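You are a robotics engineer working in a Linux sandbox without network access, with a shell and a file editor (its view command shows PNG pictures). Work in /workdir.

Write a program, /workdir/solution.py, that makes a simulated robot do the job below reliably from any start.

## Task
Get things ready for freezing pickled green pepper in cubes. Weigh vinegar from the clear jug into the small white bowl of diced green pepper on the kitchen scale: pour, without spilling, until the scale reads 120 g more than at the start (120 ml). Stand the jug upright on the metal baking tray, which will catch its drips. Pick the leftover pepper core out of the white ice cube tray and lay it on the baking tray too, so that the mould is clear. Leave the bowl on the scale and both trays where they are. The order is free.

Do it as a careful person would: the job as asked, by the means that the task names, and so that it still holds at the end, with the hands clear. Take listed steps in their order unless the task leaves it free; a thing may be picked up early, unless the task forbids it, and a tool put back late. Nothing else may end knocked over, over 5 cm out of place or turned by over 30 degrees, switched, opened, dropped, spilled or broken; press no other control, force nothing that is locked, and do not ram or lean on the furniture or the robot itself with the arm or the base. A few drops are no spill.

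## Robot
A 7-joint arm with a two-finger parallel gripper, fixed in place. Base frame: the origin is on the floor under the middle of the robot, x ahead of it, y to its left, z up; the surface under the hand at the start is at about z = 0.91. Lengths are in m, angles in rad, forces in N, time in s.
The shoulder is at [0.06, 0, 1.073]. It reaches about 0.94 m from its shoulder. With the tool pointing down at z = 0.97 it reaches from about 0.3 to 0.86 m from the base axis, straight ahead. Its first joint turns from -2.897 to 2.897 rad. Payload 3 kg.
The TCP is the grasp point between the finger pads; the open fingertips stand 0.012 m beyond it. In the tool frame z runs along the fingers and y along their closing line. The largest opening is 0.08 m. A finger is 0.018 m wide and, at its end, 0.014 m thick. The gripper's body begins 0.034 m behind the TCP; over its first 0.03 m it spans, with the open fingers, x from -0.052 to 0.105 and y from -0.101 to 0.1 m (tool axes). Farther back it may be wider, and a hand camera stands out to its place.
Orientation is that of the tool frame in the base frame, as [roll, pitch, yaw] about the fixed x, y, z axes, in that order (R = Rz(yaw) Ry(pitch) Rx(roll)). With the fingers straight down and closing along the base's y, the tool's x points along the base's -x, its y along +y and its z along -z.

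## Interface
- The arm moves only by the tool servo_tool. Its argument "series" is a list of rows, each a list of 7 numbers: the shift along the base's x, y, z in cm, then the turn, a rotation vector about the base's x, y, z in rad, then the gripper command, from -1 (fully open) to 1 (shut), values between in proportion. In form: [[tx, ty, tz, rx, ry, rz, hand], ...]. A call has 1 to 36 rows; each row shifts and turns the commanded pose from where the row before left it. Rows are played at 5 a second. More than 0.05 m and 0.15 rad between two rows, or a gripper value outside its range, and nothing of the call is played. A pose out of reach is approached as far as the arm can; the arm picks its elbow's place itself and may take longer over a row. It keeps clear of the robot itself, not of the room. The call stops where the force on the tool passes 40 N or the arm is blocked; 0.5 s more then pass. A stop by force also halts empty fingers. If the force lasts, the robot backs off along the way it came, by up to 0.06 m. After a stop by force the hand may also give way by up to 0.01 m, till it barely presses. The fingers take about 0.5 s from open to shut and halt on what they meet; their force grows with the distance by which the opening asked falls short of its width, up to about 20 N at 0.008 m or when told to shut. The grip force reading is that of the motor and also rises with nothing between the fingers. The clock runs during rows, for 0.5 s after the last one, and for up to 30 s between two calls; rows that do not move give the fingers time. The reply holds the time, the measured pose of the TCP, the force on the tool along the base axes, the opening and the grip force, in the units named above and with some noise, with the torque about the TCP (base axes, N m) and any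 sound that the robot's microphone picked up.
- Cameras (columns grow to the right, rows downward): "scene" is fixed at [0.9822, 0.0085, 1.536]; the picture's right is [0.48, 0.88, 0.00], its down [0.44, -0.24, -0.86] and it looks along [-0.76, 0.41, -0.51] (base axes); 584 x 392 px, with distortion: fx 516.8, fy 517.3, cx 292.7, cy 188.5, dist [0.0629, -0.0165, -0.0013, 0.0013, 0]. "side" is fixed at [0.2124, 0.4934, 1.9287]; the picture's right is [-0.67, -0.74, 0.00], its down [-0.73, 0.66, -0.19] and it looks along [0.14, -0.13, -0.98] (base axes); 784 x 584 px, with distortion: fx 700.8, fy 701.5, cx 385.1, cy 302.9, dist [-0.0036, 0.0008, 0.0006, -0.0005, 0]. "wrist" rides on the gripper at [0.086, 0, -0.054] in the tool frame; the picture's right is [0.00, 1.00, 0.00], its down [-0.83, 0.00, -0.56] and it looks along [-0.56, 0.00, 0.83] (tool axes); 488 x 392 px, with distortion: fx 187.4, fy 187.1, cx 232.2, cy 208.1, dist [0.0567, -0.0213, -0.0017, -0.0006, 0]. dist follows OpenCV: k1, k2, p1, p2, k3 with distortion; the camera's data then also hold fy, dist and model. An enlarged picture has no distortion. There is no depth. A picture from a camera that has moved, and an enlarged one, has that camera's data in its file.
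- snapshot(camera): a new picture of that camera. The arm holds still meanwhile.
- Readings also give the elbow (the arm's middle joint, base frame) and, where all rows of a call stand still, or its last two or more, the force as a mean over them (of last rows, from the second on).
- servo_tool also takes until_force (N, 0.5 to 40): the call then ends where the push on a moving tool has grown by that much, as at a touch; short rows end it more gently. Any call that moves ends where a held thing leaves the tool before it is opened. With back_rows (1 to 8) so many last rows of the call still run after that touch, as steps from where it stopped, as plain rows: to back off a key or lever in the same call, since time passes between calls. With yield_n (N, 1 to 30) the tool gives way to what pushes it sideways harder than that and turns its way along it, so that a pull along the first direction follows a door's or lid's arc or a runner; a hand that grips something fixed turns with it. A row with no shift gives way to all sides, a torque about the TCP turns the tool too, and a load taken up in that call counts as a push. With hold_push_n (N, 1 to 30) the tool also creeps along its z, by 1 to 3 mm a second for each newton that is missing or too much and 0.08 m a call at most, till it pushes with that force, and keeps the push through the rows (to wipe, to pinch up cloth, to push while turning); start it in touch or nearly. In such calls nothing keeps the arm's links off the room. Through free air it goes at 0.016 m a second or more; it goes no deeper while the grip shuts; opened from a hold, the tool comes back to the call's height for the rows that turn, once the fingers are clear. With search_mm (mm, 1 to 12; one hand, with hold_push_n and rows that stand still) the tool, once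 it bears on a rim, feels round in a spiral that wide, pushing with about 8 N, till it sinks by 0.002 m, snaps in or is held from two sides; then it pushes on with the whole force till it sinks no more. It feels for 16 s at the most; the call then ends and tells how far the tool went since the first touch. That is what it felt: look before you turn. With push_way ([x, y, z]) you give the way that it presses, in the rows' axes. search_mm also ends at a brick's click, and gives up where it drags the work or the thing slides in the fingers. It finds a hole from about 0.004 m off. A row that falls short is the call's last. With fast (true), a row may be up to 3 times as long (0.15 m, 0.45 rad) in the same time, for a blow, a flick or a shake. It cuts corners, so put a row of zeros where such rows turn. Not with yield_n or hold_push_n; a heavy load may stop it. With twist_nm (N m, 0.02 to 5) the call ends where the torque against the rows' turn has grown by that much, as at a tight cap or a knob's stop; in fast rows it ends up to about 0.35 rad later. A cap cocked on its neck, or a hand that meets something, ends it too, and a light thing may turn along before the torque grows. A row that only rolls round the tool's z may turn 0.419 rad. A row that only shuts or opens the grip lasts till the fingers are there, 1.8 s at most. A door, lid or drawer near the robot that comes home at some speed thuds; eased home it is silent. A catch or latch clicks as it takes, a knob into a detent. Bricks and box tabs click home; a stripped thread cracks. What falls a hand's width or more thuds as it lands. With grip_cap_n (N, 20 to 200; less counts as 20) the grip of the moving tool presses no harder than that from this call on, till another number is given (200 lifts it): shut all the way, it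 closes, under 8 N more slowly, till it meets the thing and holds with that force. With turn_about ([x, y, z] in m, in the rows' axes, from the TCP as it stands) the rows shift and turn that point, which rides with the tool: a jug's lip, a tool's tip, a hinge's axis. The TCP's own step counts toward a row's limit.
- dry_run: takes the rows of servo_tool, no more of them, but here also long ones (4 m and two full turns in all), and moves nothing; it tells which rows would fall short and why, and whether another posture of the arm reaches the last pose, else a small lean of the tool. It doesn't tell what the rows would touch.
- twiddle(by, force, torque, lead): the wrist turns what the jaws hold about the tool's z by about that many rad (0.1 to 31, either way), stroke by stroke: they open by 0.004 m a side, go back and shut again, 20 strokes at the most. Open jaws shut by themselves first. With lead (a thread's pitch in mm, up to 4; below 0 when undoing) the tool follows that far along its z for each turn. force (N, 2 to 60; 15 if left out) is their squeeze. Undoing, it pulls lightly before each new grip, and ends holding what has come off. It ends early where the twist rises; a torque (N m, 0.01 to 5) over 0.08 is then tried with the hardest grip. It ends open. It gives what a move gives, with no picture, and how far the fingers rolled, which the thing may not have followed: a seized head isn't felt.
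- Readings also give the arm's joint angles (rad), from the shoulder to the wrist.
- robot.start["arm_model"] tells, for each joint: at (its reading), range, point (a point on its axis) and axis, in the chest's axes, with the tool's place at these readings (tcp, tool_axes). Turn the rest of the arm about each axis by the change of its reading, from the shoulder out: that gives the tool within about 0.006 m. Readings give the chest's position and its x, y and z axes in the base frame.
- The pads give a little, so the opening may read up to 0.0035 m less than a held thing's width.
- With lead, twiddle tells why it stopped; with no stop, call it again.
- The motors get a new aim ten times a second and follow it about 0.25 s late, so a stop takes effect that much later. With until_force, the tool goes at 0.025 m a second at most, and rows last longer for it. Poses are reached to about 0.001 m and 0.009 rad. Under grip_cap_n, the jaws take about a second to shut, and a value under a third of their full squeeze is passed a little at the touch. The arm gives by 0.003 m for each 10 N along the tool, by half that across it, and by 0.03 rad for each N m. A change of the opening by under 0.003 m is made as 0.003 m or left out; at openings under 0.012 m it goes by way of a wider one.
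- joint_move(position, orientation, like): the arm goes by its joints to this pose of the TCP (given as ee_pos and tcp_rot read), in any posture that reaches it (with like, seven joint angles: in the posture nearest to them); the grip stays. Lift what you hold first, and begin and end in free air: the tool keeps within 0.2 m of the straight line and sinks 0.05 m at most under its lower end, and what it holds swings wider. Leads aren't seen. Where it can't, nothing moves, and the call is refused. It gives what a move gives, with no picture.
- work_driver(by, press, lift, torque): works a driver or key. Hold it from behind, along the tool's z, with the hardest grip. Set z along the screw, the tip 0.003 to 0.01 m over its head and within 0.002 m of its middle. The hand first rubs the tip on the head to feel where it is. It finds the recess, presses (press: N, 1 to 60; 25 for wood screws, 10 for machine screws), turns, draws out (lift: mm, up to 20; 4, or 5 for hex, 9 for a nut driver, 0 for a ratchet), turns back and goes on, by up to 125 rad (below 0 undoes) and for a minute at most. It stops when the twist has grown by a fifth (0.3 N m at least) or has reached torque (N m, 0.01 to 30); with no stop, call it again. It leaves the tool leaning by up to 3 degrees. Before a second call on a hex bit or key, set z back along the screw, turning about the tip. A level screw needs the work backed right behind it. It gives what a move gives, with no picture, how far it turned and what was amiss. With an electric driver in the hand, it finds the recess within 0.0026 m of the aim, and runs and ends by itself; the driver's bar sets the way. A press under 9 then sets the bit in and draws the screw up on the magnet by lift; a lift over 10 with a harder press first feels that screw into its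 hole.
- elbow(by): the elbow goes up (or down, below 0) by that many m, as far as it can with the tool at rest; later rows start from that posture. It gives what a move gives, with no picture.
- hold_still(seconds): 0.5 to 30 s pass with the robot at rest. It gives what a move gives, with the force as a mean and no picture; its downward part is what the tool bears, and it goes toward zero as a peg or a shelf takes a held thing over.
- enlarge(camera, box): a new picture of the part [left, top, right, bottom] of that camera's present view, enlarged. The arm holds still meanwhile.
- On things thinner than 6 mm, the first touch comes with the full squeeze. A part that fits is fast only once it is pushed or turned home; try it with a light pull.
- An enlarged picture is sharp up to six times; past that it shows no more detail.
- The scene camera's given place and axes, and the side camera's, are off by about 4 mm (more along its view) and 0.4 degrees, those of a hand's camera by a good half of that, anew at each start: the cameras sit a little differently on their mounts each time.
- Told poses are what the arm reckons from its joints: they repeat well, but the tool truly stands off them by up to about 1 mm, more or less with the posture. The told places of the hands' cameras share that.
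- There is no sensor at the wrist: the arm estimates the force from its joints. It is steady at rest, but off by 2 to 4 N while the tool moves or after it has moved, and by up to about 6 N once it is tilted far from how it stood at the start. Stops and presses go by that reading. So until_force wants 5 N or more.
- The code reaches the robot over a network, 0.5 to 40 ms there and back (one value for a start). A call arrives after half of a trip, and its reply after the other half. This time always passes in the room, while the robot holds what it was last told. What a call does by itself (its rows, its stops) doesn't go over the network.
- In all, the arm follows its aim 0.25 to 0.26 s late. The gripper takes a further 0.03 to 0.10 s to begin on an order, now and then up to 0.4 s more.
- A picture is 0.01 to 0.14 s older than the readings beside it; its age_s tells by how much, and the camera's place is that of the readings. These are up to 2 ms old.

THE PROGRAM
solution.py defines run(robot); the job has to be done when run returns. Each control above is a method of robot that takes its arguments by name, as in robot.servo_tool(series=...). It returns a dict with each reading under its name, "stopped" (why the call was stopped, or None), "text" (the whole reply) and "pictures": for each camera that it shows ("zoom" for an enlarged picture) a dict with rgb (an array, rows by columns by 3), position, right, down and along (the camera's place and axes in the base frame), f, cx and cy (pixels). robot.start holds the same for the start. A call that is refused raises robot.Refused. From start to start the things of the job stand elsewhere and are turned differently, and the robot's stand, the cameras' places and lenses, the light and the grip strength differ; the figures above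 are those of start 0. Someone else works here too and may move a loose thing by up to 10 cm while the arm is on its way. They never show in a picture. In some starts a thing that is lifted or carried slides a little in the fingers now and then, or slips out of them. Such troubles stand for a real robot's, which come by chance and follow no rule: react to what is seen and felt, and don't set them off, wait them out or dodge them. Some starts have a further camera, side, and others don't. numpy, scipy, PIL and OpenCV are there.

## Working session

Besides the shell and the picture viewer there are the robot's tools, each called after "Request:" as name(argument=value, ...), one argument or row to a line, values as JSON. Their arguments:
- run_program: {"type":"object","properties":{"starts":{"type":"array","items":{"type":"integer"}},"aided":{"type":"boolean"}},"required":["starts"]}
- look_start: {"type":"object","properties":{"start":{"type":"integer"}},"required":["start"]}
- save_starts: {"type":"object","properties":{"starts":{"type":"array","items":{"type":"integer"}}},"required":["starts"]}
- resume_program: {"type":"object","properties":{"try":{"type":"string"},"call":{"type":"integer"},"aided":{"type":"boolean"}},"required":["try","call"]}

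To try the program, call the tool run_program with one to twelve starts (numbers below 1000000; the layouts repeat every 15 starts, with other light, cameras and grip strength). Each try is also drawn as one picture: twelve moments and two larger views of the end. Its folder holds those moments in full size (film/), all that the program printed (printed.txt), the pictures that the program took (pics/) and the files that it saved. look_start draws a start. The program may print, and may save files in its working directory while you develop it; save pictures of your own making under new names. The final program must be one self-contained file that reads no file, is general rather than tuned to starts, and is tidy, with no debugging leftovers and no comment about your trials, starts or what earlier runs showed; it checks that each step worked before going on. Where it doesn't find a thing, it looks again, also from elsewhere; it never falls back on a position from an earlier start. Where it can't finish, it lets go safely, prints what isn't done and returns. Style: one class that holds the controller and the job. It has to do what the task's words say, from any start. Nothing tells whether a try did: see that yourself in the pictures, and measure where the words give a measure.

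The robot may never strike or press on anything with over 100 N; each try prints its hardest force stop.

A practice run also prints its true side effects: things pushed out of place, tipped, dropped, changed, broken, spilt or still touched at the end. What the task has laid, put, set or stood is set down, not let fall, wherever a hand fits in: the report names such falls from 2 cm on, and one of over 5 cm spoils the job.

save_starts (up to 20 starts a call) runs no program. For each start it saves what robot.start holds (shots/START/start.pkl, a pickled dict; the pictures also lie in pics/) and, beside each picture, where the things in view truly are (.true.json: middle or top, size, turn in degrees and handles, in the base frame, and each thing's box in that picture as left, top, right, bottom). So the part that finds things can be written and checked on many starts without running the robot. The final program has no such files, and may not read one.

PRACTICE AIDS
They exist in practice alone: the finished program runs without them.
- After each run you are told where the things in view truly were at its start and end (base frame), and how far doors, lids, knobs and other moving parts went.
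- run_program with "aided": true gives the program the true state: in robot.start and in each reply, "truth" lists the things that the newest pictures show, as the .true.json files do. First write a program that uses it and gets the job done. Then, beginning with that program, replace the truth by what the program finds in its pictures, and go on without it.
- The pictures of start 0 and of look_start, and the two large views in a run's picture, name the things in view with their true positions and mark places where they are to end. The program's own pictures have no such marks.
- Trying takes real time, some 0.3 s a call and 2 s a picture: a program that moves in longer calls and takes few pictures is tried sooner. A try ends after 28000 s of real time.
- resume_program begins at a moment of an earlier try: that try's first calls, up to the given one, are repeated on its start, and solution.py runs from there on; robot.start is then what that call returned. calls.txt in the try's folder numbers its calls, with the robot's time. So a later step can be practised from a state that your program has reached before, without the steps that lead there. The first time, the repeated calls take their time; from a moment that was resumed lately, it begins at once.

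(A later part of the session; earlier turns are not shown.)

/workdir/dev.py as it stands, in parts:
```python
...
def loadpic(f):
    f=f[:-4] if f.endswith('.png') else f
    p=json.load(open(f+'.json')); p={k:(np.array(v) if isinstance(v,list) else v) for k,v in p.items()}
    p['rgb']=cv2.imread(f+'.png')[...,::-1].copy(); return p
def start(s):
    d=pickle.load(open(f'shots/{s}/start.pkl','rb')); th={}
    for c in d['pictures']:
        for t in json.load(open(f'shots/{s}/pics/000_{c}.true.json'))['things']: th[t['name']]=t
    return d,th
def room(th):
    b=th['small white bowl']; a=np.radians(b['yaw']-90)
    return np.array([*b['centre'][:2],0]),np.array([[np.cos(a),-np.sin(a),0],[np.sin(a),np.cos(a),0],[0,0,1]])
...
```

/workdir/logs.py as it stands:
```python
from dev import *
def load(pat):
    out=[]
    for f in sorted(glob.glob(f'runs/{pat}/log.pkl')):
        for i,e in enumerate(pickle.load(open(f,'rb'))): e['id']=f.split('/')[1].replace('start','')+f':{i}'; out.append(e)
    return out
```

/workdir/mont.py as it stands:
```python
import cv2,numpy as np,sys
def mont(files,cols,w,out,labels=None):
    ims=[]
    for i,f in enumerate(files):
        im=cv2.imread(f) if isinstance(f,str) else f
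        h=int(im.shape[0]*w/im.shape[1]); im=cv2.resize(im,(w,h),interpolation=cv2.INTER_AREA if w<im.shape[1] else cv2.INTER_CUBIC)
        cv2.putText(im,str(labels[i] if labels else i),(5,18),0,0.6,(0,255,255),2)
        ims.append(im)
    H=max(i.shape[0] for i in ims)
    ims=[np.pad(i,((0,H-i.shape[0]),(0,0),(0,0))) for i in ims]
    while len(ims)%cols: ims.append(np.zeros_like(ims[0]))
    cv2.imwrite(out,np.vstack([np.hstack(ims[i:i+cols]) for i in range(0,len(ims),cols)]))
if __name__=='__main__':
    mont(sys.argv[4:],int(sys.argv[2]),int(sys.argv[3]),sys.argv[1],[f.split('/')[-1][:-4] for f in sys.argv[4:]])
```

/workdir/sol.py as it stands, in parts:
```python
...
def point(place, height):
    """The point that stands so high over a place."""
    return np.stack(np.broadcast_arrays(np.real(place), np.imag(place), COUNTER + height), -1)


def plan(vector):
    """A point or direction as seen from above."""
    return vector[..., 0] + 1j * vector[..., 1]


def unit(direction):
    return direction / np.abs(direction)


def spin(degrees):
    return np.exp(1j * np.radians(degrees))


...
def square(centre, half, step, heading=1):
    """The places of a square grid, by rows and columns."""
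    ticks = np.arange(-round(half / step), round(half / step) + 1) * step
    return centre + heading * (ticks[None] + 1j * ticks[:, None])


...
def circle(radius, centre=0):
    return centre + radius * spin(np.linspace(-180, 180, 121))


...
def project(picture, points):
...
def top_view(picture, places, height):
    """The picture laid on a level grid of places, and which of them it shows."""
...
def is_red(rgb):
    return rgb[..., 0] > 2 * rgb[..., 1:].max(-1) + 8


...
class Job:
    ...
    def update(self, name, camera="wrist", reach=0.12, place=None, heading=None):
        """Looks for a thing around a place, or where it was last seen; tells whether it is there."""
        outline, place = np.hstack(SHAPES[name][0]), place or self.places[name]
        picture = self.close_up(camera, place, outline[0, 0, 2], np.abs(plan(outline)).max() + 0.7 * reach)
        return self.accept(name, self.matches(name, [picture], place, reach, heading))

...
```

```bash
cd /workdir && for r in runs/013* runs/014*; do echo $r; grep -o "^[a-z ]* [0-9.]* p \[[^]]*\].* q \[.*\]" $r/out.txt | sed 's/ F .* q / q /' | cut -c1-150; done | head -90
```

```text
runs/013_start0
runs/013_start14
runs/014_start2
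core lifted 17.4 p [0.176, 0.5125, 1.0023] q [1.021, 0.016, 0.326, 2.241, -0.005, 0.881, 0.656]
core over tray 20.8 p [0.3686, 0.2927, 1.0021] q [0.817, -0.274, -0.058, 2.562, -0.021, 0.855, 0.234]
core down 24.0 p [0.369, 0.2937, 0.9299] q [0.81, -0.12, -0.051, 2.625, -0.012, 0.639, 0.23]
jug gripped 42.2 p [0.6494, 0.4184, 1.0262] q [0.775, 0.607, -0.216, 1.325, 0.126, 1.223, 0.625]
toe down 132.5 p [0.449, 0.1648, 1.1005] q [0.559, -0.215, -0.377, 2.241, 0.476, 1.478, 0.904]
runs/014_start3
core lifted 17.3 p [0.1468, 0.4909, 1.0021] q [1.297, -0.061, 0.099, 2.334, 0.0, 0.866, 0.7]
core over tray 21.4 p [0.2625, 0.249, 1.0027] q [0.913, -0.642, -0.024, 2.861, -0.021, 0.922, 1.545]
core down 24.7 p [0.262, 0.2482, 0.9289] q [0.923, -0.456, -0.04, 2.951, -0.035, 0.644, 1.56]
jug gripped 46.5 p [0.5168, 0.4927, 1.0261] q [0.906, 0.417, -0.098, 1.614, 0.047, 1.112, -1.593]
toe down 140.0 p [0.3398, 0.3631, 1.0975] q [0.728, -0.227, -0.113, 2.358, 0.873, 1.293, 1.068]
runs/014_start4
core lifted 17.0 p [0.1534, 0.4208, 1.0026] q [1.295, -0.258, 0.056, 2.545, 0.024, 0.853, 0.637]
core over tray 19.8 p [0.2996, 0.2137, 1.0015] q [1.026, -0.663, -0.321, 2.854, -0.234, 0.946, 0.105]
core down 23.0 p [0.2993, 0.2145, 0.9326] q [1.021, -0.482, -0.351, 2.936, -0.246, 0.682, 0.096]
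rim 41.4 p [0.5669, 0.2945, 1.0378] q [0.789, 0.145, -0.274, 1.983, 0.051, 1.009, -1.927]
rim turned 46.0 p [0.5482, 0.3485, 1.0472] q [0.867, 0.18, -0.264, 1.909, 0.059, 1.058, -0.799]
jug gripped 67.3 p [0.5248, 0.2808, 1.0259] q [0.67, 0.033, -0.127, 2.15, 0.003, 0.956, -3.292]
toe down 158.3 p [0.4132, 0.1003, 1.0879] q [0.286, -0.302, -0.283, 2.372, 0.487, 1.555, 0.796]
runs/014_start5
core lifted 19.2 p [0.1614, 0.4277, 1.0023] q [0.45, -0.363, 0.878, 2.512, 0.365, 0.894, 0.368]
core over tray 21.9 p [0.2767, 0.2575, 1.0016] q [0.459, -0.627, 0.431, 2.808, 0.312, 0.939, -0.312]
core down 25.1 p [0.2765, 0.2578, 0.9334] q [0.452, -0.447, 0.485, 2.889, 0.333, 0.684, -0.307]
jug gripped 44.8 p [0.5372, 0.3019, 1.026] q [0.264, 0.099, 0.307, 2.07, -0.033, 0.976, 1.805]
toe down 118.2 p [0.4002, 0.162, 1.0931] q [0.026, -0.349, 0.11, 2.409, 0.614, 1.513, 0.841]
runs/014_start6
core lifted 17.8 p [0.1001, 0.437, 1.0021] q [1.372, -0.234, 0.106, 2.522, 0.037, 0.853, 0.752]
core over tray 20.6 p [0.2678, 0.26, 1.0015] q [1.138, -0.606, -0.255, 2.822, -0.178, 0.92, 0.29]
core down 23.8 p [0.2679, 0.2594, 0.9337] q [1.127, -0.436, -0.274, 2.906, -0.182, 0.67, 0.276]
jug gripped 42.3 p [0.4972, 0.3614, 1.0262] q [1.014, 0.11, -0.333, 2.058, 0.052, 0.983, -1.752]
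toe down 134.4 p [0.3659, 0.155, 1.0944] q [0.503, -0.403, -0.363, 2.466, 0.531, 1.552, 0.864]
runs/014_start7
core lifted 18.5 p [0.1552, 0.4823, 1.0017] q [0.737, -0.096, 0.634, 2.353, 0.077, 0.867, 0.625]
core over tray 21.2 p [0.2885, 0.3342, 1.0025] q [0.632, -0.358, 0.342, 2.62, 0.157, 0.869, 0.068]
core down 24.4 p [0.2887, 0.3346, 0.9375] q [0.613, -0.213, 0.374, 2.684, 0.127, 0.661, 0.094]
jug gripped 42.8 p [0.5517, 0.4803, 1.0255] q [0.534, 0.483, 0.295, 1.532, -0.15, 1.147, -0.656]
toe down 123.3 p [0.3952, 0.2262, 1.0905] q [0.241, -0.262, 0.03, 2.367, 0.703, 1.491, 0.88]grep: runs/013_start0/out.txt: No such file or directory
grep: runs/013_start14/out.txt: No such file or directory
```

```bash
cd /workdir && cat sol.py > solution.py && cat >> solution.py <<'E'

def run(robot):
    def show(tag,r):
        sh=0.06; e=plan(np.array(r['elbow']))-sh; p=plan(np.array(r['ee_pos']))-sh
        print(tag,r['clock'],r['ee_pos'],r['joint angles'],r['elbow'],'side',round((e/unit(p)).imag,3),r['stopped'],[l for l in r['text'].split('\n') if 'elbow' in l])
    show('start',robot.start)
    for by in (0.1,0.1,0.02):
        show('up',robot.elbow(by=by))
E
```

```text
(no output)
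```

Request:
resume_program(
  try="015_start9",
  call=2,
)

```text
start 9: the program ran to its end; ended at 10 s after 3 calls; force stops 0; side effects: none; picture: runs/016_start9/film.png
truly, at the start (base frame, m): measuring jug middle [0.317, -0.564, 0.982], turned 47.0 degrees; small white bowl middle [0.601, -0.403, 0.961], turned 45.0 degrees; tray top [0.164, -0.301, 0.914], turned 60.0 degrees; red pepper core middle [0.438, -0.129, 0.958], turned 130.0 degrees; ice cube tray middle [0.431, -0.149, 0.926], turned 135.0 degrees; kitchen scale tare button middle [0.487, -0.367, 0.929], slid to -0.0 (shut 0.0, open 0.002); green pepper chunk middle [0.588, -0.375, 0.935], turned 121.0 degrees; green pepper chunk middle [0.57, -0.401, 0.935], turned 176.0 degrees; baking tray middle [0.164, -0.301, 0.919], turned 60.0 degrees; kitchen scale middle [0.587, -0.389, 0.919], turned -135.0 degrees; green pepper chunk middle [0.617, -0.378, 0.935], turned 62.0 degrees; green pepper chunk middle [0.584, -0.428, 0.935], turned -127.0 degrees
truly, at the end (base frame, m): measuring jug middle [0.317, -0.564, 0.982], turned 47.0 degrees; small white bowl middle [0.601, -0.403, 0.961], turned 45.0 degrees; tray top [0.164, -0.301, 0.914], turned 60.0 degrees; red pepper core middle [0.438, -0.129, 0.958], turned 130.0 degrees; baking tray middle [0.164, -0.301, 0.919], turned 60.0 degrees; ice cube tray middle [0.431, -0.149, 0.926], turned 135.0 degrees; kitchen scale tare button middle [0.487, -0.367, 0.929], slid to -0.0 (shut 0.0, open 0.002)
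truly, parts that move: kitchen scale tare button slides from 0 (shut) to 2 (open) mm: -0 at the start, -0 to -0 on the way, -0 at the end
start 7.9 [0.2859, -0.2917, 1.3006] [-0.663, -0.55, -0.169, 2.005, -0.086, 1.684, -0.037] [-0.0241, 0.0481, 1.385] side -0.037 None ['elbow: [-0.0241, 0.0481, 1.385]']
up 8.7 [0.2858, -0.292, 1.3005] [-0.663, -0.548, -0.169, 2.005, -0.087, 1.686, -0.04] [-0.0241, 0.0481, 1.385] side -0.037 None ['elbow: [-0.0241, 0.0481, 1.385]']
up 9.6 [0.2858, -0.292, 1.3005] [-0.663, -0.548, -0.169, 2.005, -0.087, 1.686, -0.04] [-0.0241, 0.0481, 1.385] side -0.037 None ['elbow: [-0.0241, 0.0481, 1.385]']
up 10.4 [0.2858, -0.292, 1.3005] [-0.663, -0.548, -0.169, 2.005, -0.087, 1.686, -0.04] [-0.0241, 0.0481, 1.385] side -0.037 None ['elbow: [-0.0241, 0.0481, 1.385]']
```

Request:
resume_program(
  try="015_start9",
  call=11,
)

```text
start 9: the program ran to its end; ended at 17 s after 3 calls; force stops 0; side effects: none; picture: runs/017_start9/film.png
truly, at the start (base frame, m): measuring jug middle [0.317, -0.564, 0.982], turned 47.0 degrees; small white bowl middle [0.601, -0.403, 0.961], turned 45.0 degrees; tray top [0.164, -0.301, 0.914], turned 60.0 degrees; red pepper core middle [0.438, -0.129, 0.958], turned 130.0 degrees; ice cube tray middle [0.431, -0.149, 0.926], turned 135.0 degrees; kitchen scale tare button middle [0.487, -0.367, 0.929], slid to -0.0 (shut 0.0, open 0.002); green pepper chunk middle [0.588, -0.375, 0.935], turned 121.0 degrees; green pepper chunk middle [0.57, -0.401, 0.935], turned 176.0 degrees; baking tray middle [0.164, -0.301, 0.919], turned 60.0 degrees; kitchen scale middle [0.587, -0.389, 0.919], turned -135.0 degrees; green pepper chunk middle [0.617, -0.378, 0.935], turned 62.0 degrees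; green pepper chunk middle [0.584, -0.428, 0.935], turned -127.0 degrees
truly, at the end (base frame, m): measuring jug middle [0.317, -0.564, 0.982], turned 47.0 degrees; small white bowl middle [0.601, -0.403, 0.961], turned 45.0 degrees; tray top [0.164, -0.301, 0.914], turned 60.0 degrees; red pepper core middle [0.438, -0.129, 0.958], turned 130.0 degrees; ice cube tray middle [0.431, -0.149, 0.926], turned 135.0 degrees; kitchen scale tare button middle [0.487, -0.367, 0.929], slid to -0.0 (shut 0.0, open 0.002); green pepper chunk middle [0.588, -0.375, 0.935], turned 121.0 degrees; green pepper chunk middle [0.57, -0.401, 0.935], turned 176.0 degrees; green pepper chunk middle [0.617, -0.378, 0.935], turned 62.0 degrees; kitchen scale middle [0.587, -0.389, 0.919], turned -135.0 degrees; baking tray middle [0.164, -0.301, 0.919], turned 60.0 degrees; green pepper chunk middle [0.584, -0.428, 0.935], turned -127.0 degrees; green pepper chunk middle [0.616, -0.43, 0.935], turned -67.0 degrees; freezer door middle [0.62, 0.269, 1.265], turned to 0.0 degrees (shut 0.0, open 112.0)
truly, parts that move: kitchen scale tare button slides from 0 (shut) to 2 (open) mm: -0 at the start, -0 to -0 on the way, -0 at the end; freezer door turns from 0 (shut) to 112 (open) degrees: 0 at the start, 0 to 0 on the way, 0 at the end
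start 14.7 [0.4324, -0.126, 1.19] [-0.557, -0.539, 0.182, 2.286, 0.096, 1.386, 0.578] [-0.0111, 0.0621, 1.386] side 0.036 None ['elbow: [-0.0111, 0.0621, 1.386]']
up 15.5 [0.4324, -0.126, 1.19] [-0.557, -0.539, 0.182, 2.286, 0.096, 1.386, 0.578] [-0.0111, 0.0621, 1.386] side 0.036 None ['elbow: [-0.0111, 0.0621, 1.386]']
up 16.3 [0.4324, -0.126, 1.19] [-0.557, -0.539, 0.182, 2.286, 0.096, 1.386, 0.578] [-0.0111, 0.0621, 1.386] side 0.036 None ['elbow: [-0.0111, 0.0621, 1.386]']
up 17.2 [0.4324, -0.126, 1.19] [-0.557, -0.539, 0.182, 2.286, 0.096, 1.386, 0.578] [-0.0111, 0.0621, 1.386] side 0.036 None ['elbow: [-0.0111, 0.0621, 1.386]']
```

```bash
cd /workdir && cat sol.py > solution.py && cat >> solution.py <<'E'

def run(robot):
    def show(tag,r):
        sh=0.06; e=plan(np.array(r['elbow']))-sh; p=plan(np.array(r['ee_pos']))-sh
        print(tag,r['clock'],r['ee_pos'],r['joint angles'],r['elbow'],'side',round((e/unit(p)).imag,3),r['stopped'],[l for l in r['text'].split('\n') if 'lean' in l or 'press' in l])
    show('start',robot.start)
    for by in (0.1,0.1):
        show('up',robot.elbow(by=by))
E
python3 - <<'E'
import sys; sys.path.insert(0,'/workdir')
import os; os.chdir('/workdir')
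from logs import *
for e in load('015_start9'):
    if e['kind']=='core': print(e['n'],np.round(e['pose'][0],3),np.round(np.degrees(np.arctan2(e['pose'][1][1,0],e['pose'][1][0,0]))))
E
```

```text
9 [ 0.427 -0.231  1.19 ] 135.0
13 [ 0.433 -0.126  1.03 ] 123.0
32 [ 0.418 -0.222  1.19 ] 135.0
35 [ 0.42  -0.134  1.03 ] 126.0
52 [ 0.249 -0.267  1.19 ] 134.0
```

Request:
resume_program(
  try="015_start9",
  call=15,
)

```text
start 9: the program ran to its end; ended at 22 s after 2 calls; force stops 0; side effects: none; picture: runs/018_start9/film.png
truly, at the start (base frame, m): measuring jug middle [0.317, -0.564, 0.982], turned 47.0 degrees; small white bowl middle [0.601, -0.403, 0.961], turned 45.0 degrees; tray top [0.164, -0.301, 0.914], turned 60.0 degrees; red pepper core middle [0.438, -0.129, 0.958], turned 130.0 degrees; ice cube tray middle [0.431, -0.149, 0.926], turned 135.0 degrees; kitchen scale tare button middle [0.487, -0.367, 0.929], slid to -0.0 (shut 0.0, open 0.002); green pepper chunk middle [0.588, -0.375, 0.935], turned 121.0 degrees; green pepper chunk middle [0.57, -0.401, 0.935], turned 176.0 degrees; baking tray middle [0.164, -0.301, 0.919], turned 60.0 degrees; kitchen scale middle [0.587, -0.389, 0.919], turned -135.0 degrees; green pepper chunk middle [0.617, -0.378, 0.935], turned 62.0 degrees; green pepper chunk middle [0.584, -0.428, 0.935], turned -127.0 degrees
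truly, at the end (base frame, m): measuring jug middle [0.317, -0.564, 0.982], turned 47.0 degrees; small white bowl middle [0.601, -0.403, 0.961], turned 45.0 degrees; tray top [0.164, -0.301, 0.914], turned 60.0 degrees; red pepper core middle [0.438, -0.129, 0.958], turned 130.0 degrees; ice cube tray middle [0.431, -0.149, 0.926], turned 135.0 degrees; kitchen scale tare button middle [0.487, -0.367, 0.929], slid to -0.0 (shut 0.0, open 0.002); green pepper chunk middle [0.588, -0.375, 0.935], turned 121.0 degrees; kitchen scale middle [0.587, -0.389, 0.919], turned -135.0 degrees; green pepper chunk middle [0.57, -0.401, 0.935], turned 176.0 degrees; green pepper chunk middle [0.617, -0.378, 0.935], turned 62.0 degrees; baking tray middle [0.164, -0.301, 0.919], turned 60.0 degrees; green pepper chunk middle [0.584, -0.428, 0.935], turned -127.0 degrees; green pepper chunk middle [0.616, -0.43, 0.935], turned -67.0 degrees
truly, parts that move: kitchen scale tare button slides from 0 (shut) to 2 (open) mm: -0 at the start, -0 to -0 on the way, -0 at the end; freezer door turns from 0 (shut) to 112 (open) degrees: 0 at the start, 0 to 0 on the way, 0 at the end
start 20.0 [0.4334, -0.1227, 0.9596] [-0.536, -0.295, 0.227, 2.702, 0.099, 0.735, 0.604] [0.0559, 0.0241, 1.399] side 0.022 None []
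up 20.9 [0.4335, -0.1227, 0.9597] [-0.536, -0.295, 0.227, 2.704, 0.099, 0.735, 0.604] [0.0559, 0.0241, 1.399] side 0.022 None []
up 21.7 [0.4335, -0.1227, 0.9597] [-0.536, -0.295, 0.227, 2.704, 0.099, 0.735, 0.604] [0.0559, 0.0241, 1.399] side 0.022 None []
```

Request:
resume_program(
  try="015_start9",
  call=21,
)

```text
start 9: the program ran to its end; ended at 28 s after 2 calls; force stops 0; side effects: core is still touched; picture: runs/019_start9/film.png
truly, at the start (base frame, m): measuring jug middle [0.317, -0.564, 0.982], turned 47.0 degrees; small white bowl middle [0.601, -0.403, 0.961], turned 45.0 degrees; tray top [0.164, -0.301, 0.914], turned 60.0 degrees; red pepper core middle [0.438, -0.129, 0.958], turned 130.0 degrees; ice cube tray middle [0.431, -0.149, 0.926], turned 135.0 degrees; kitchen scale tare button middle [0.487, -0.367, 0.929], slid to -0.0 (shut 0.0, open 0.002); green pepper chunk middle [0.588, -0.375, 0.935], turned 121.0 degrees; green pepper chunk middle [0.57, -0.401, 0.935], turned 176.0 degrees; baking tray middle [0.164, -0.301, 0.919], turned 60.0 degrees; kitchen scale middle [0.587, -0.389, 0.919], turned -135.0 degrees; green pepper chunk middle [0.617, -0.378, 0.935], turned 62.0 degrees; green pepper chunk middle [0.584, -0.428, 0.935], turned -127.0 degrees
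truly, at the end (base frame, m): measuring jug middle [0.317, -0.564, 0.982], turned 47.0 degrees; small white bowl middle [0.601, -0.403, 0.961], turned 45.0 degrees; tray top [0.164, -0.301, 0.914], turned 60.0 degrees; red pepper core middle [0.437, -0.128, 0.975], turned 129.0 degrees; ice cube tray middle [0.432, -0.149, 0.926], turned 135.0 degrees; kitchen scale tare button middle [0.487, -0.367, 0.929], slid to -0.0 (shut 0.0, open 0.002); green pepper chunk middle [0.588, -0.375, 0.935], turned 121.0 degrees; kitchen scale middle [0.587, -0.389, 0.919], turned -135.0 degrees; green pepper chunk middle [0.57, -0.401, 0.935], turned 176.0 degrees; green pepper chunk middle [0.617, -0.378, 0.935], turned 62.0 degrees; baking tray middle [0.164, -0.301, 0.919], turned 60.0 degrees; green pepper chunk middle [0.584, -0.428, 0.935], turned -127.0 degrees; green pepper chunk middle [0.616, -0.43, 0.935], turned -67.0 degrees
truly, parts that move: kitchen scale tare button slides from 0 (shut) to 2 (open) mm: -0 at the start, -0 to -0 on the way, -0 at the end; freezer door turns from 0 (shut) to 112 (open) degrees: 0 at the start, 0 to 0 on the way, 0 at the end
start 26.3 [0.4322, -0.1221, 0.977] [-0.531, -0.339, 0.22, 2.688, 0.105, 0.792, 0.6] [0.0439, 0.0301, 1.398] side 0.024 None []
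up 27.2 [0.4323, -0.1222, 0.9771] [-0.531, -0.339, 0.22, 2.688, 0.105, 0.792, 0.6] [0.0439, 0.0301, 1.398] side 0.024 None []
up 28.0 [0.4323, -0.1222, 0.9771] [-0.531, -0.339, 0.22, 2.688, 0.105, 0.792, 0.6] [0.0439, 0.0301, 1.398] side 0.024 None []
```

Request:
resume_program(
  try="015_start9",
  call=27,
)

```text
start 9: the program ran to its end; ended at 38 s after 2 calls; force stops 0; side effects: none; picture: runs/020_start9/film.png
truly, at the start (base frame, m): measuring jug middle [0.317, -0.564, 0.982], turned 47.0 degrees; small white bowl middle [0.601, -0.403, 0.961], turned 45.0 degrees; tray top [0.164, -0.301, 0.914], turned 60.0 degrees; red pepper core middle [0.438, -0.129, 0.958], turned 130.0 degrees; ice cube tray middle [0.431, -0.149, 0.926], turned 135.0 degrees; kitchen scale tare button middle [0.487, -0.367, 0.929], slid to -0.0 (shut 0.0, open 0.002); green pepper chunk middle [0.588, -0.375, 0.935], turned 121.0 degrees; green pepper chunk middle [0.57, -0.401, 0.935], turned 176.0 degrees; baking tray middle [0.164, -0.301, 0.919], turned 60.0 degrees; kitchen scale middle [0.587, -0.389, 0.919], turned -135.0 degrees; green pepper chunk middle [0.617, -0.378, 0.935], turned 62.0 degrees; green pepper chunk middle [0.584, -0.428, 0.935], turned -127.0 degrees
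truly, at the end (base frame, m): measuring jug middle [0.317, -0.564, 0.982], turned 47.0 degrees; small white bowl middle [0.601, -0.403, 0.961], turned 45.0 degrees; tray top [0.164, -0.301, 0.914], turned 60.0 degrees; red pepper core middle [0.425, -0.137, 0.959], turned 129.0 degrees; ice cube tray middle [0.432, -0.15, 0.926], turned 135.0 degrees; kitchen scale tare button middle [0.487, -0.367, 0.929], slid to -0.0 (shut 0.0, open 0.002); green pepper chunk middle [0.588, -0.375, 0.935], turned 121.0 degrees; green pepper chunk middle [0.57, -0.401, 0.935], turned 176.0 degrees; green pepper chunk middle [0.617, -0.378, 0.935], turned 62.0 degrees; kitchen scale middle [0.587, -0.389, 0.919], turned -135.0 degrees; baking tray middle [0.164, -0.301, 0.919], turned 60.0 degrees; green pepper chunk middle [0.584, -0.428, 0.935], turned -127.0 degrees; green pepper chunk middle [0.616, -0.43, 0.935], turned -67.0 degrees
truly, parts that move: kitchen scale tare button slides from 0 (shut) to 2 (open) mm: -0 at the start, -0 to -0 on the way, -0 at the end
start 34.9 [0.4217, -0.1344, 1.1908] [-1.415, -0.834, 0.742, 2.265, 0.524, 1.564, 0.141] [0.0849, 0.2001, 1.33] side 0.196 None ['hardest press of base, trunk or arm so far: 60 N']
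up 36.8 [0.4214, -0.1347, 1.1905] [-0.443, -0.55, 0.07, 2.3, 0.037, 1.393, 0.62] [-0.023, 0.0459, 1.385] side 0.014 None ['hardest press of base, trunk or arm so far: 60 N']
up 37.6 [0.4214, -0.1344, 1.1907] [-0.445, -0.55, 0.07, 2.3, 0.037, 1.393, 0.618] [-0.023, 0.0459, 1.385] side 0.014 None ['hardest press of base, trunk or arm so far: 60 N']
```

```bash
cd /workdir && python3 - <<'E'
from dev import *
for s in range(15):
    th={}
    for k in range(s,60,15):
        d,t=start(k); th.update(t)
    o,R=room(th); sh=np.array(d['chest position'])+[0.06,0,0]; t=th['tray']; v=np.array(t['top'])-sh; b=np.degrees(np.arctan2(v[1],v[0]))
    bo=o-sh; bb=np.degrees(np.arctan2(bo[1],bo[0])); c=np.array(th['red pepper core']['centre'])-sh
    print(s,'tray dist %.3f'%np.hypot(*v[:2]),'yaw rel radial %.0f'%((t['yaw']-b+90)%180-90),'bearing %.0f'%b,'bowl bearing-tray %.0f'%(bb-b),'bowl dist %.2f'%np.hypot(*bo[:2]),'core dist %.3f'%np.hypot(*c[:2]),'tray uv',np.round((np.array(t['top'])-o)@R,2)[:2])
E
```

```text
0 tray dist 0.371 yaw rel radial -8 bearing 47 bowl bearing-tray 14 bowl dist 0.75 core dist 0.497 tray uv [-0.35 -0.2 ]
1 tray dist 0.370 yaw rel radial -69 bearing 37 bowl bearing-tray 21 bowl dist 0.68 core dist 0.423 tray uv [-0.3  -0.21]
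2 tray dist 0.416 yaw rel radial 89 bearing 32 bowl bearing-tray 28 bowl dist 0.78 core dist 0.526 tray uv [-0.35 -0.3 ]
3 tray dist 0.408 yaw rel radial 2 bearing 51 bowl bearing-tray 10 bowl dist 0.75 core dist 0.499 tray uv [-0.31 -0.16]
4 tray dist 0.339 yaw rel radial -71 bearing 27 bowl bearing-tray 31 bowl dist 0.69 core dist 0.431 tray uv [-0.35 -0.26]
5 tray dist 0.354 yaw rel radial -72 bearing 36 bowl bearing-tray 22 bowl dist 0.70 core dist 0.440 tray uv [-0.33 -0.21]
6 tray dist 0.331 yaw rel radial -83 bearing 36 bowl bearing-tray 26 bowl dist 0.68 core dist 0.439 tray uv [-0.32 -0.25]
7 tray dist 0.398 yaw rel radial -88 bearing 43 bowl bearing-tray 17 bowl dist 0.74 core dist 0.492 tray uv [-0.32 -0.21]
8 tray dist 0.388 yaw rel radial -74 bearing 29 bowl bearing-tray 25 bowl dist 0.70 core dist 0.424 tray uv [-0.32 -0.21]
9 tray dist 0.318 yaw rel radial -49 bearing -71 bowl bearing-tray 34 bowl dist 0.67 core dist 0.399 tray uv [-0.38 -0.24]
10 tray dist 0.382 yaw rel radial 18 bearing -28 bowl bearing-tray 37 bowl dist 0.68 core dist 0.409 tray uv [-0.33 -0.29]
11 tray dist 0.334 yaw rel radial -57 bearing -14 bowl bearing-tray 28 bowl dist 0.66 core dist 0.410 tray uv [-0.32 -0.24]
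12 tray dist 0.412 yaw rel radial 30 bearing 26 bowl bearing-tray 31 bowl dist 0.76 core dist 0.491 tray uv [-0.35 -0.29]
13 tray dist 0.381 yaw rel radial -74 bearing 29 bowl bearing-tray 25 bowl dist 0.69 core dist 0.418 tray uv [-0.32 -0.21]
14 tray dist 0.517 yaw rel radial -62 bearing 62 bowl bearing-tray 25 bowl dist 0.78 core dist 0.472 tray uv [-0.32 -0.21]
```

```bash
cd /workdir && for r in runs/015_start8 runs/015_start9; do sed 's/  MOVED.*//; s/  !!.*//' $r/out.txt | sed -n '/come_to_bowl/,/stand_jug/p' | sed 's/ p \[.*//; s/ hold .*//' | tr -d '\n' | sed 's/\[[0-9]* \([0-9]*s\)\]/\n\1/g'; echo; done
```

```text
78s come_to_bowl
78s  match bowl 0.12 [(0.81, 2, 0), (0.2, 33, 0), (0.17, 76, 0)]
84s 
84s  match bowl 0.12 [(0.65, 2, 0), (0.13, 38, 0), (0.13, 62, 0)]
85s pour_portion52.0:69 54.0:69 56.0:69 58.0:69 60.0:69 62.0:71 63.0:81 63.6:96 
91s 63.9:106 63.9:112 64.0:116 64.4:120 64.9:126 65.3:130 65.8:137 66.2:143 
97s 66.6:148 67.1:153 67.5:167 
101s settle62.5:176 62.5:176 
103s 
104s pour_portion66.6:180 66.6:183 66.5:185 66.4:187 
108s settle61.4:187 61.4:187 
110s 
111s pour_portion64.2:187 64.5:188 64.8:188 65.1:188 65.4:188 65.7:188 66.0:189 
117s settle61.0:191 61.0:191 
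119s stand_jug

101s come_to_bowl
101s  match bowl 0.12 [(0.69, 3, 0), (0.21, 27, 0), (0.12, 75, 0)]
106s 
106s  match bowl 0.12 [(0.63, 1, 0), (0.17, 55, 0), (0.11, 66, 0)]
107s pour_portion52.0:69 54.0:69 56.0:69 58.0:69 60.0:69 62.0:70 64.0:87 64.4:100 
114s 64.0:109 64.1:116 64.3:122 64.5:124 65.1:129 65.6:134 66.2:141 66.6:147 
120s 66.7:154 67.0:164 
123s settle62.0:176 62.0:176 
125s 
127s pour_portion65.8:181 65.7:183 65.6:185 65.5:186 65.5:186 65.5:187 65.6:187 65.7:189 
135s settle60.7:189 60.7:189 
137s stand_jug
```

```bash
cd /workdir && ls runs/015_start8/pics | grep png | head -30 | tr '\n' ' '; python3 - <<'E'
from logs import *
from sol import *
fs=sorted(glob.glob('runs/015_start8/pics/*.png'))
sel=[f for f in fs if any(c in f for c in('scene','side','wrist'))][-3:]
print(sel)
b=complex(0.477,0.562); f=spin(45); true=b+f*(0.08-0.36j); ims=[]
for fn in sel:
    p=loadpic(fn); im=p['rgb'][...,::-1].copy(); im[is_red(p['rgb'].astype(float))]=(255,0,255)
    for h in (0,0.1,0.18,0.22):
        q=project(p,point(true,h)); cv2.circle(im,tuple(int(x) for x in q),3,(0,255,0),-1)
    cv2.imwrite(f'v/b_{len(ims)}.png',im); ims.append(f'v/b_{len(ims)}.png')
os.system('python3 mont.py v/m.png 3 600 '+' '.join(ims))
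E
```

```text
000_scene.png 000_side.png 000_wrist.png 004_zoom.png 005_zoom.png 006_zoom.png 007_zoom.png 010_zoom.png 013_zoom.png 033_zoom.png 034_zoom.png 038_zoom.png 040_zoom.png 042_zoom.png 045_scene.png 046_wrist.png 049_zoom.png 050_scene.png 051_wrist.png 052_side.png 058_zoom.png 071_zoom.png 074_zoom.png 076_zoom.png 080_zoom.png 081_zoom.png 084_zoom.png 086_zoom.png 088_zoom.png 090_zoom.png ['runs/015_start8/pics/050_scene.png', 'runs/015_start8/pics/051_wrist.png', 'runs/015_start8/pics/052_side.png']
```

View /workdir/v/m.png

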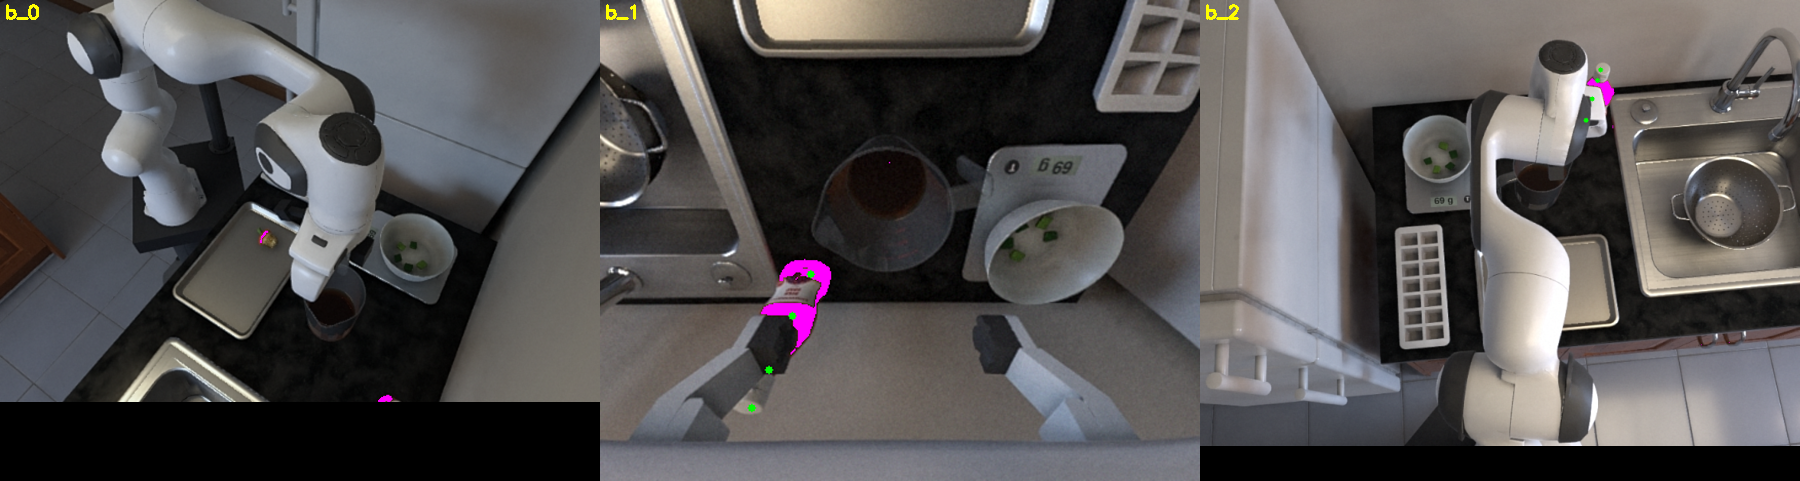

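```bash
cd /workdir && cat > t_bot.py <<'E'
from logs import *
from sol import *
def fb(pics,mid,W):
    places, votes = square(mid, 0.6, 0.005), 0
    for picture in pics:
        for height in np.arange(-0.095, 0.24, 0.01):
            view, seen = top_view(picture, places, height)
            votes = votes + (is_red(view) & seen) * W(height)
    votes = ndimage.gaussian_filter(votes, 2)
    return places.flat[votes.argmax()], votes.max()
fresh=[loadpic(f'runs/015_start8/pics/{n}') for n in('050_scene','051_wrist','052_side')]
for W in (lambda h: 1. if -0.01<h<0.18 else -1., lambda h: np.interp(h,[-0.05,0,0.1,0.17,0.19],[-1,1,1,2,-2])):
  E=[];V=[]
  for s in range(30):
    d,th=start(s); o,R=room(th); f=complex(R[0,0],R[1,0]); b=complex(*o[:2]); true=b+f*(0.08-0.36j); P=d['pictures']
    p,v=fb([P['scene'],P['wrist']],b+f*(-0.25-0.1j),W); E.append((p-true)/f); V.append(v)
    if s==8:
        for pics in (fresh,fresh[:2],fresh[:2]+[P['scene'],P['wrist']],fresh+list(P.values())): print(np.round((fb(pics,b+f*(-0.25-0.1j),W)[0]-true)/f,3))
  E=np.array(E); print(np.round(1000*np.abs(E)).astype(int),np.round(np.median(E.real),3),np.round(np.median(E.imag),3),np.round(V).astype(int))
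E
python3 t_bot.py
```

```text
(-0.019+0.034j)
(-0.015+0.03j)
(-0.022+0.03j)
(-0.015+0.03j)
[ 12  30  16  19  20  16  18  26 183  36  22  16  31  27  18  26  15  16
  13  13  17  11   7  26   2  18  20  14  20  25] -0.001 -0.01 [18 20 21 18 17 23 21 15 11 16 20 18 15 17 20 13 22 23 11 24 20 23 21 15
 19 22 21 17 22 15]
(-0.008-0.026j)
(-0.015+0.03j)
(-0.022+0.03j)
(-0.005-0.016j)
[ 7 16 10  9 13 11 13  3 18 29 14 11 23 20 16 15  5  9  5 10  7 10  7 12
  3  7 15  2 13 10] -0.001 -0.002 [25 30 31 26 25 32 31 21 13 19 27 27 19 20 29 18 30 31 15 31 28 31 27 21
 29 31 29 25 29 19]
```

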